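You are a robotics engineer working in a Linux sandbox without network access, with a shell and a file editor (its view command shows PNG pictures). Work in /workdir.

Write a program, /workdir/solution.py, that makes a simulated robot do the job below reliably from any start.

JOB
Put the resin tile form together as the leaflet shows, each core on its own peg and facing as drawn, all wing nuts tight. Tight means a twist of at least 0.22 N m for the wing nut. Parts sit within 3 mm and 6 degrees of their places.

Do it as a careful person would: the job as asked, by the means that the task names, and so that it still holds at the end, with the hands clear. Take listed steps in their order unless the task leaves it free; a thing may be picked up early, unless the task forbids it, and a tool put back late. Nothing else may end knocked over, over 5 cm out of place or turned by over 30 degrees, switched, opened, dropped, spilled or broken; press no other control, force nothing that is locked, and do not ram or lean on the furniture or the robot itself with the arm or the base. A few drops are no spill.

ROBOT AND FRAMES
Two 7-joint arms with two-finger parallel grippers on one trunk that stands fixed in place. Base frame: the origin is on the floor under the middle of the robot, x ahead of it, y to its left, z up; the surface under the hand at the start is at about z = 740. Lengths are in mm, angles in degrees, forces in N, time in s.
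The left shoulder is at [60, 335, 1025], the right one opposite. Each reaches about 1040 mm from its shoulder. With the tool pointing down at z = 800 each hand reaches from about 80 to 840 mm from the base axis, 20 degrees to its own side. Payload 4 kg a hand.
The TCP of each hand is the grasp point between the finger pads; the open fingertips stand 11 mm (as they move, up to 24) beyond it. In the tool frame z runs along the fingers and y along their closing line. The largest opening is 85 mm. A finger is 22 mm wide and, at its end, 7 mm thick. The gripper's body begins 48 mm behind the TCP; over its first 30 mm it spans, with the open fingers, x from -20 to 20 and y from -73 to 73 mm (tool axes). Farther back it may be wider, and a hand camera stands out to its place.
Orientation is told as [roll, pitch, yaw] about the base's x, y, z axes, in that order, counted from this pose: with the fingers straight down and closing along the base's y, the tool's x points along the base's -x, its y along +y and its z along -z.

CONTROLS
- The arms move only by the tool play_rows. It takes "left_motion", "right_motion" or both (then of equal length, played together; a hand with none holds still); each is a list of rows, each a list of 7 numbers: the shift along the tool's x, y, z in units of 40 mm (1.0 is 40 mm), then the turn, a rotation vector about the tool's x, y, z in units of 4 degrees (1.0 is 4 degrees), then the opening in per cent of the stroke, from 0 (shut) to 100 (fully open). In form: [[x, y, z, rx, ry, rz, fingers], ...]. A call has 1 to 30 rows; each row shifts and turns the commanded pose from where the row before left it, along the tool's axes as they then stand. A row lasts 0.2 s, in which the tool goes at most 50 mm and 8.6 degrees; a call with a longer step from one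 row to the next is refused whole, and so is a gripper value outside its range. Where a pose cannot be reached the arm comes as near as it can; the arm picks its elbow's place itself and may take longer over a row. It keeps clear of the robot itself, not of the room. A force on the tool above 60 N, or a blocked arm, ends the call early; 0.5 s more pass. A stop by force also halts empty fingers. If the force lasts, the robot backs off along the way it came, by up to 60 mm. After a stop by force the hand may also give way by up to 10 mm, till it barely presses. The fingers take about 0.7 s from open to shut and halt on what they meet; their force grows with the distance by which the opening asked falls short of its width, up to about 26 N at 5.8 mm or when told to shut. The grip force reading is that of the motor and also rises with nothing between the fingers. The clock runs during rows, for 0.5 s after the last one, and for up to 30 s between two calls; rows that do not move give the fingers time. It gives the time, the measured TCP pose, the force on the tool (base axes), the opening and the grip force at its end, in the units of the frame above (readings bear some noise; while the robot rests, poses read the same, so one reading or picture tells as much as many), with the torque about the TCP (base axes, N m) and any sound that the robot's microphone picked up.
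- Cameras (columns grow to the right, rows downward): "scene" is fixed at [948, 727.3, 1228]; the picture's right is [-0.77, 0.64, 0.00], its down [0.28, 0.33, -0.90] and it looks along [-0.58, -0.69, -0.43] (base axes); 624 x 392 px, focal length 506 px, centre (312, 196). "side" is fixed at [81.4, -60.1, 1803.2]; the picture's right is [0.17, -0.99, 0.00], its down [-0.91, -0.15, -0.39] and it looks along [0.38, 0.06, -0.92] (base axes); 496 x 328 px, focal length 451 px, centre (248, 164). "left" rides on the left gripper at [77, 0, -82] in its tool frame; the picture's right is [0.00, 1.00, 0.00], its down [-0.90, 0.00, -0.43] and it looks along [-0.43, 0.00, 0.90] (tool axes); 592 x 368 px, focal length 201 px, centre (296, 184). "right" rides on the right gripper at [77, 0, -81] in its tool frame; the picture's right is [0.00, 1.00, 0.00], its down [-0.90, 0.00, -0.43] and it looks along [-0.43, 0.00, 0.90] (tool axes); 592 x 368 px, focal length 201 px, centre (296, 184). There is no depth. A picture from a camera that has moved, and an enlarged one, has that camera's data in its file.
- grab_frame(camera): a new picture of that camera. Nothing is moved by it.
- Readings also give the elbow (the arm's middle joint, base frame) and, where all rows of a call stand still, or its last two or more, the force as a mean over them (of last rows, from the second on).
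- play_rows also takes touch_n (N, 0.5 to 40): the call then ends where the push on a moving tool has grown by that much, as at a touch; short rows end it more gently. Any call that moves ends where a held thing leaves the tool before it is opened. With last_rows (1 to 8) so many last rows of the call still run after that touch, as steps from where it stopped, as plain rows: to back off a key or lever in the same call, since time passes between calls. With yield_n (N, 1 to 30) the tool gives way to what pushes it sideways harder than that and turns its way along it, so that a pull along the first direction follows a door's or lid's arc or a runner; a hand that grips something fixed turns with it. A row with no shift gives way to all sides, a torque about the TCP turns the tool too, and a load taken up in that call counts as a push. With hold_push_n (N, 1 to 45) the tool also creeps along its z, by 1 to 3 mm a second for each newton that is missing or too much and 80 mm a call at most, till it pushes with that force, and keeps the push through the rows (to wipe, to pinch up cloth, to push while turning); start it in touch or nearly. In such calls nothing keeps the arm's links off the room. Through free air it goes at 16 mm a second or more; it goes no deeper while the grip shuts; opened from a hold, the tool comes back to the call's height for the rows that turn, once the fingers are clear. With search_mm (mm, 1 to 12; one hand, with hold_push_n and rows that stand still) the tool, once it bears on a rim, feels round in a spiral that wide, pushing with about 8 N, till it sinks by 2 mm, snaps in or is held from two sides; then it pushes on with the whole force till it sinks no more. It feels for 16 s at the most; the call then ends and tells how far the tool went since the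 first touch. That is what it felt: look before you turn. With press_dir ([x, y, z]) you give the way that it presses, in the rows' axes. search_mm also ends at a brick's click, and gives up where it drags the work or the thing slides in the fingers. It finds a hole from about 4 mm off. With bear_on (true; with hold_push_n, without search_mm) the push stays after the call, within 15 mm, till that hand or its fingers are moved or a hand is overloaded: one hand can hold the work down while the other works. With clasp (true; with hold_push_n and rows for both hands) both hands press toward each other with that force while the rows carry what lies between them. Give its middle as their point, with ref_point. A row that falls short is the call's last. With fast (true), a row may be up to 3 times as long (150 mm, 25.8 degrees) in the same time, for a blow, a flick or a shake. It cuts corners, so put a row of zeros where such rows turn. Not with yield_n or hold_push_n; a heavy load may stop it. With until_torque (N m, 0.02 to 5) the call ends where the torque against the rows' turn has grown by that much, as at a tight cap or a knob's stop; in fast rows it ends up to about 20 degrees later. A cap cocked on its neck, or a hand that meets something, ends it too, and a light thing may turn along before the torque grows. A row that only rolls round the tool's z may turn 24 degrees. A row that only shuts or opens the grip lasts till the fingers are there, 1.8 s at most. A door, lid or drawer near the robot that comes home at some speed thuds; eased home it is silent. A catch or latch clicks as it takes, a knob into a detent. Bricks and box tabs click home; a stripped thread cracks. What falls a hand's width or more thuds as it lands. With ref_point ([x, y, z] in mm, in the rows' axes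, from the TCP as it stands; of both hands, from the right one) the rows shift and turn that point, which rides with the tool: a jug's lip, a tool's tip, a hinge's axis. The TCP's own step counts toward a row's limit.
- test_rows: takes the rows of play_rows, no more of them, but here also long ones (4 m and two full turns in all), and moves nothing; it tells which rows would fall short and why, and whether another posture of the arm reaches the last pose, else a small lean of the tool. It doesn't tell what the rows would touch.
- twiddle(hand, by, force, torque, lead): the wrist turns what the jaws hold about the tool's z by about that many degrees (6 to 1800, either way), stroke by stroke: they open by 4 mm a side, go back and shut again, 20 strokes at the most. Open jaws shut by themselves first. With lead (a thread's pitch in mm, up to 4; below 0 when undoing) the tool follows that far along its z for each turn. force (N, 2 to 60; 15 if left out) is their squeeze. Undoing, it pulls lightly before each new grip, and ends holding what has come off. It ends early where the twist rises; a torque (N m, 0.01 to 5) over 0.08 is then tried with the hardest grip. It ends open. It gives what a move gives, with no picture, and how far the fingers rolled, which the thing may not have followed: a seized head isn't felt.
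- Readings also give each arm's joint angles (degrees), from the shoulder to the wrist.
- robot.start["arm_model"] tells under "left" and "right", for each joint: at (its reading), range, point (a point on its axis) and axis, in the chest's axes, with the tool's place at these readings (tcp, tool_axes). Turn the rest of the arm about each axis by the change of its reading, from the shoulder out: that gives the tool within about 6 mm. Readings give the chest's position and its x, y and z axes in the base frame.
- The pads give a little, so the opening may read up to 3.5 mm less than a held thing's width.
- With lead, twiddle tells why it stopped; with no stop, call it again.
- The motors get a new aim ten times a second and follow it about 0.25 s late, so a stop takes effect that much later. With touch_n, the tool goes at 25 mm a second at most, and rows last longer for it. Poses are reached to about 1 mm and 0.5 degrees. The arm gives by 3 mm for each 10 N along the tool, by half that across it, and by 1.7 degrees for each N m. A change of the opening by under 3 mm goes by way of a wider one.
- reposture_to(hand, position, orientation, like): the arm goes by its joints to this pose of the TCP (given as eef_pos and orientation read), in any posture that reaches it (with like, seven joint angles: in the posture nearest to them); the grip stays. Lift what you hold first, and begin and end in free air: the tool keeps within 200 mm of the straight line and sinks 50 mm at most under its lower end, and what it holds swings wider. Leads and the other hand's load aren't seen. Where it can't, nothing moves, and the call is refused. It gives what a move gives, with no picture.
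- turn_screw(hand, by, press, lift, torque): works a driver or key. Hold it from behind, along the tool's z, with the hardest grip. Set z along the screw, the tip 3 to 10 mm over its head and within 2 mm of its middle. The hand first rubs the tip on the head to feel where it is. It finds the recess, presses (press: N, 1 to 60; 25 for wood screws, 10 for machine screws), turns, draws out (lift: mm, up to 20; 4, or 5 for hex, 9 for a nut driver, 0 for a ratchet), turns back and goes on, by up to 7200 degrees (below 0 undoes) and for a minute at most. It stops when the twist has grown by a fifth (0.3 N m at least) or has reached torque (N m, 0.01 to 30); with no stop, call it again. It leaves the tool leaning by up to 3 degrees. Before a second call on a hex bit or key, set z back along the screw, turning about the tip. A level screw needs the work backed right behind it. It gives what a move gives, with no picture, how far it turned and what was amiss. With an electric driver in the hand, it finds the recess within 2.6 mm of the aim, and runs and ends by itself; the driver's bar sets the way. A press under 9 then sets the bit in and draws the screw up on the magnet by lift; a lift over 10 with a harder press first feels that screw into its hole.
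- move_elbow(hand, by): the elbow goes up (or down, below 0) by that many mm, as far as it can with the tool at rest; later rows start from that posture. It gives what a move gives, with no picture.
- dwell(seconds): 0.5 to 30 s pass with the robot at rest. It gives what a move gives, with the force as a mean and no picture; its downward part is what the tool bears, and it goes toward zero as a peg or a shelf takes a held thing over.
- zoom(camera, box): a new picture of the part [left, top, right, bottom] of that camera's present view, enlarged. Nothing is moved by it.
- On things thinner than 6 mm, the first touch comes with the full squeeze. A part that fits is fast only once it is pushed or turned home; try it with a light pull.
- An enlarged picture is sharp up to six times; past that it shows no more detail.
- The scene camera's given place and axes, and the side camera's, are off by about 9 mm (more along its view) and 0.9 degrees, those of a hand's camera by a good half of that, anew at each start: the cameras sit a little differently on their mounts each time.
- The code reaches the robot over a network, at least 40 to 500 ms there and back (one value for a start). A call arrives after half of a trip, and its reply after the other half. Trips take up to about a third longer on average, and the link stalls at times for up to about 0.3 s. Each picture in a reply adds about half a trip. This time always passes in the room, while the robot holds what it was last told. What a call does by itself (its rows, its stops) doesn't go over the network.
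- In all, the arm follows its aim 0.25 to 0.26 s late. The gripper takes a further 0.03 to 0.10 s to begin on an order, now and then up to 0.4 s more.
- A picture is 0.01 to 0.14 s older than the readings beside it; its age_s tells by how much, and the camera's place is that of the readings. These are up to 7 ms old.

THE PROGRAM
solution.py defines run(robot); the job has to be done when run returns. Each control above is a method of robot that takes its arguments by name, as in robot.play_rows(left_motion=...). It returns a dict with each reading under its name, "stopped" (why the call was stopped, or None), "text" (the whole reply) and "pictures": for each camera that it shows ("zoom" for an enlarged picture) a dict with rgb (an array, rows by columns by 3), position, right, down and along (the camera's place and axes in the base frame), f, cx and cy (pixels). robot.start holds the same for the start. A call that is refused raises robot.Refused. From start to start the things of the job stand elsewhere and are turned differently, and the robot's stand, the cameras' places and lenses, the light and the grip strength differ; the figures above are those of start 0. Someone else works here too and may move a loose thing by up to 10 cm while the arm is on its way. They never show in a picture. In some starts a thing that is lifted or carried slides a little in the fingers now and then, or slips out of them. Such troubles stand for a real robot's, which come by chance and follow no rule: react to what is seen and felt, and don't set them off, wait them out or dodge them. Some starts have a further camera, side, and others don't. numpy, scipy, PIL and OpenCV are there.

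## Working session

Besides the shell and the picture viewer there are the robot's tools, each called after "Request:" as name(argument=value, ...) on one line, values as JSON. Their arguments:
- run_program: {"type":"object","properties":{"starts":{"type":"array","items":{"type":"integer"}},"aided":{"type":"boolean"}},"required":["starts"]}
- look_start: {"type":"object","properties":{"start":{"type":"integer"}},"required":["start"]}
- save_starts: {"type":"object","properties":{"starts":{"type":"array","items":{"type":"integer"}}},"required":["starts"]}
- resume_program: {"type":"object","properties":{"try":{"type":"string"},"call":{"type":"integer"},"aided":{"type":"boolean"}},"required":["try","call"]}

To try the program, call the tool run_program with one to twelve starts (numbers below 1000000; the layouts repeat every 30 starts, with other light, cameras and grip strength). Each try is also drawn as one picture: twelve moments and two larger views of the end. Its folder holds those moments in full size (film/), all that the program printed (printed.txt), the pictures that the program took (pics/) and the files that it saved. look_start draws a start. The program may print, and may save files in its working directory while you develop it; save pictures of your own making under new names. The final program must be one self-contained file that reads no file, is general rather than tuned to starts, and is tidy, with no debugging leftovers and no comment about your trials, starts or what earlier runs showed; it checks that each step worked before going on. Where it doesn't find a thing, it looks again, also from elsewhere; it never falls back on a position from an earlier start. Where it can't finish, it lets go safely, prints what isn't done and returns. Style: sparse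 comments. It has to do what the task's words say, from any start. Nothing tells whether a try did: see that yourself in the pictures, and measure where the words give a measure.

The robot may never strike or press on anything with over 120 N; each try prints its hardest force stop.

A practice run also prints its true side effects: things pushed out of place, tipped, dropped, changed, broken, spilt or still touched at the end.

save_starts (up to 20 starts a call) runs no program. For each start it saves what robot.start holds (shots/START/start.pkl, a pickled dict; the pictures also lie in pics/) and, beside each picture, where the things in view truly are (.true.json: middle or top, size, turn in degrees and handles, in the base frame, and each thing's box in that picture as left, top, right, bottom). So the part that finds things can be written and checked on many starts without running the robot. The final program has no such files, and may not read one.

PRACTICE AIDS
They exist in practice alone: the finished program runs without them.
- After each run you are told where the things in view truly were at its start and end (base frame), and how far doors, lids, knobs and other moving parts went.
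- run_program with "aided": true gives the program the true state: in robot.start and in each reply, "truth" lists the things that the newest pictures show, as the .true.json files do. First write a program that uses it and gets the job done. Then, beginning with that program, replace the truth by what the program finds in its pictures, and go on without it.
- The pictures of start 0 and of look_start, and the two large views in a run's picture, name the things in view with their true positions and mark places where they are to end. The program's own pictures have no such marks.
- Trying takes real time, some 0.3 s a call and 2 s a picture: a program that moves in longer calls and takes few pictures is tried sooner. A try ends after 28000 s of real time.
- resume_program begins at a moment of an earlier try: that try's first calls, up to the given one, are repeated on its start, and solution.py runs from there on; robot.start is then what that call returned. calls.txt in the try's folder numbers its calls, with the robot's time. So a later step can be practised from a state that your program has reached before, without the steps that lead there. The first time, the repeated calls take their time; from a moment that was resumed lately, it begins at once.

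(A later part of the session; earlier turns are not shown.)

View /workdir/tmp/nuts.png

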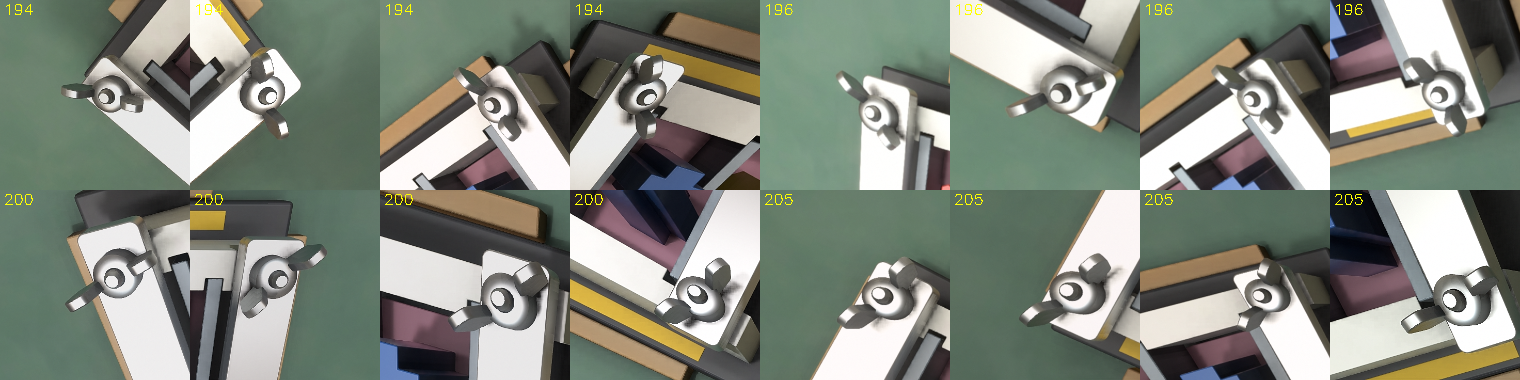

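View /workdir/tmp/leaf.png

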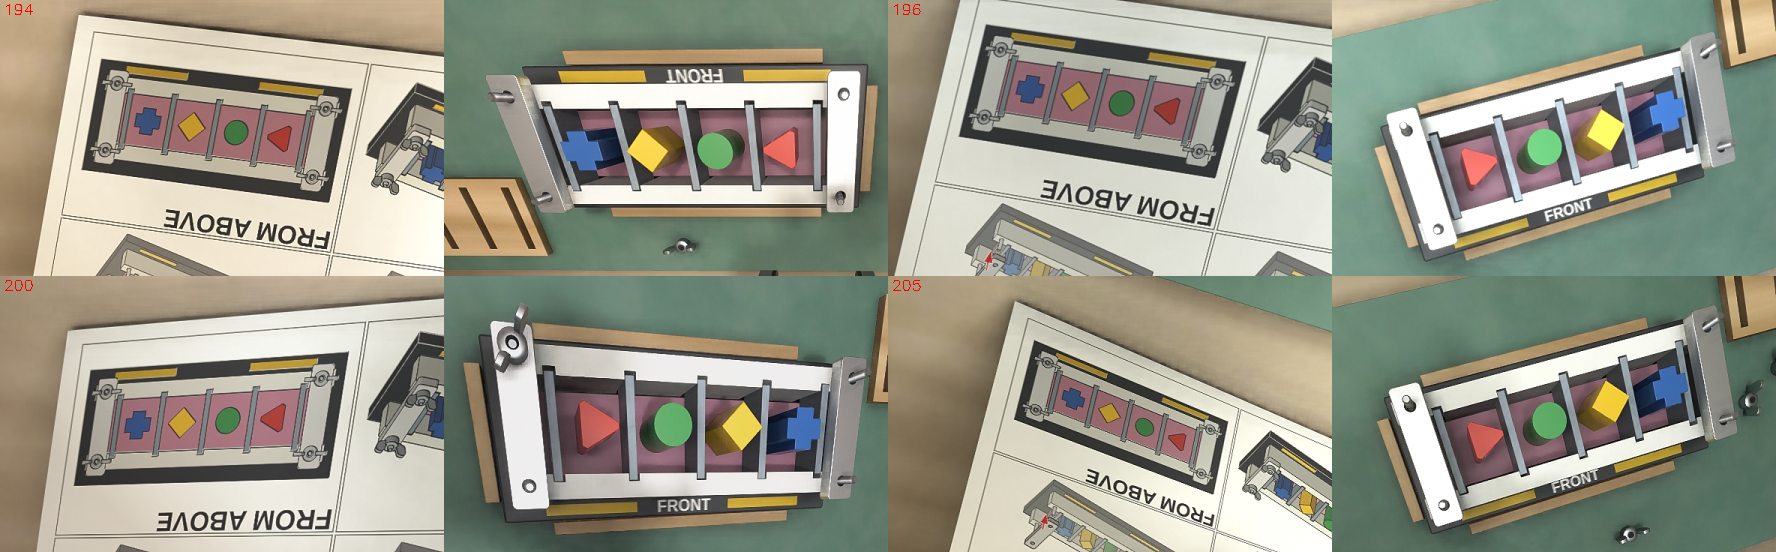

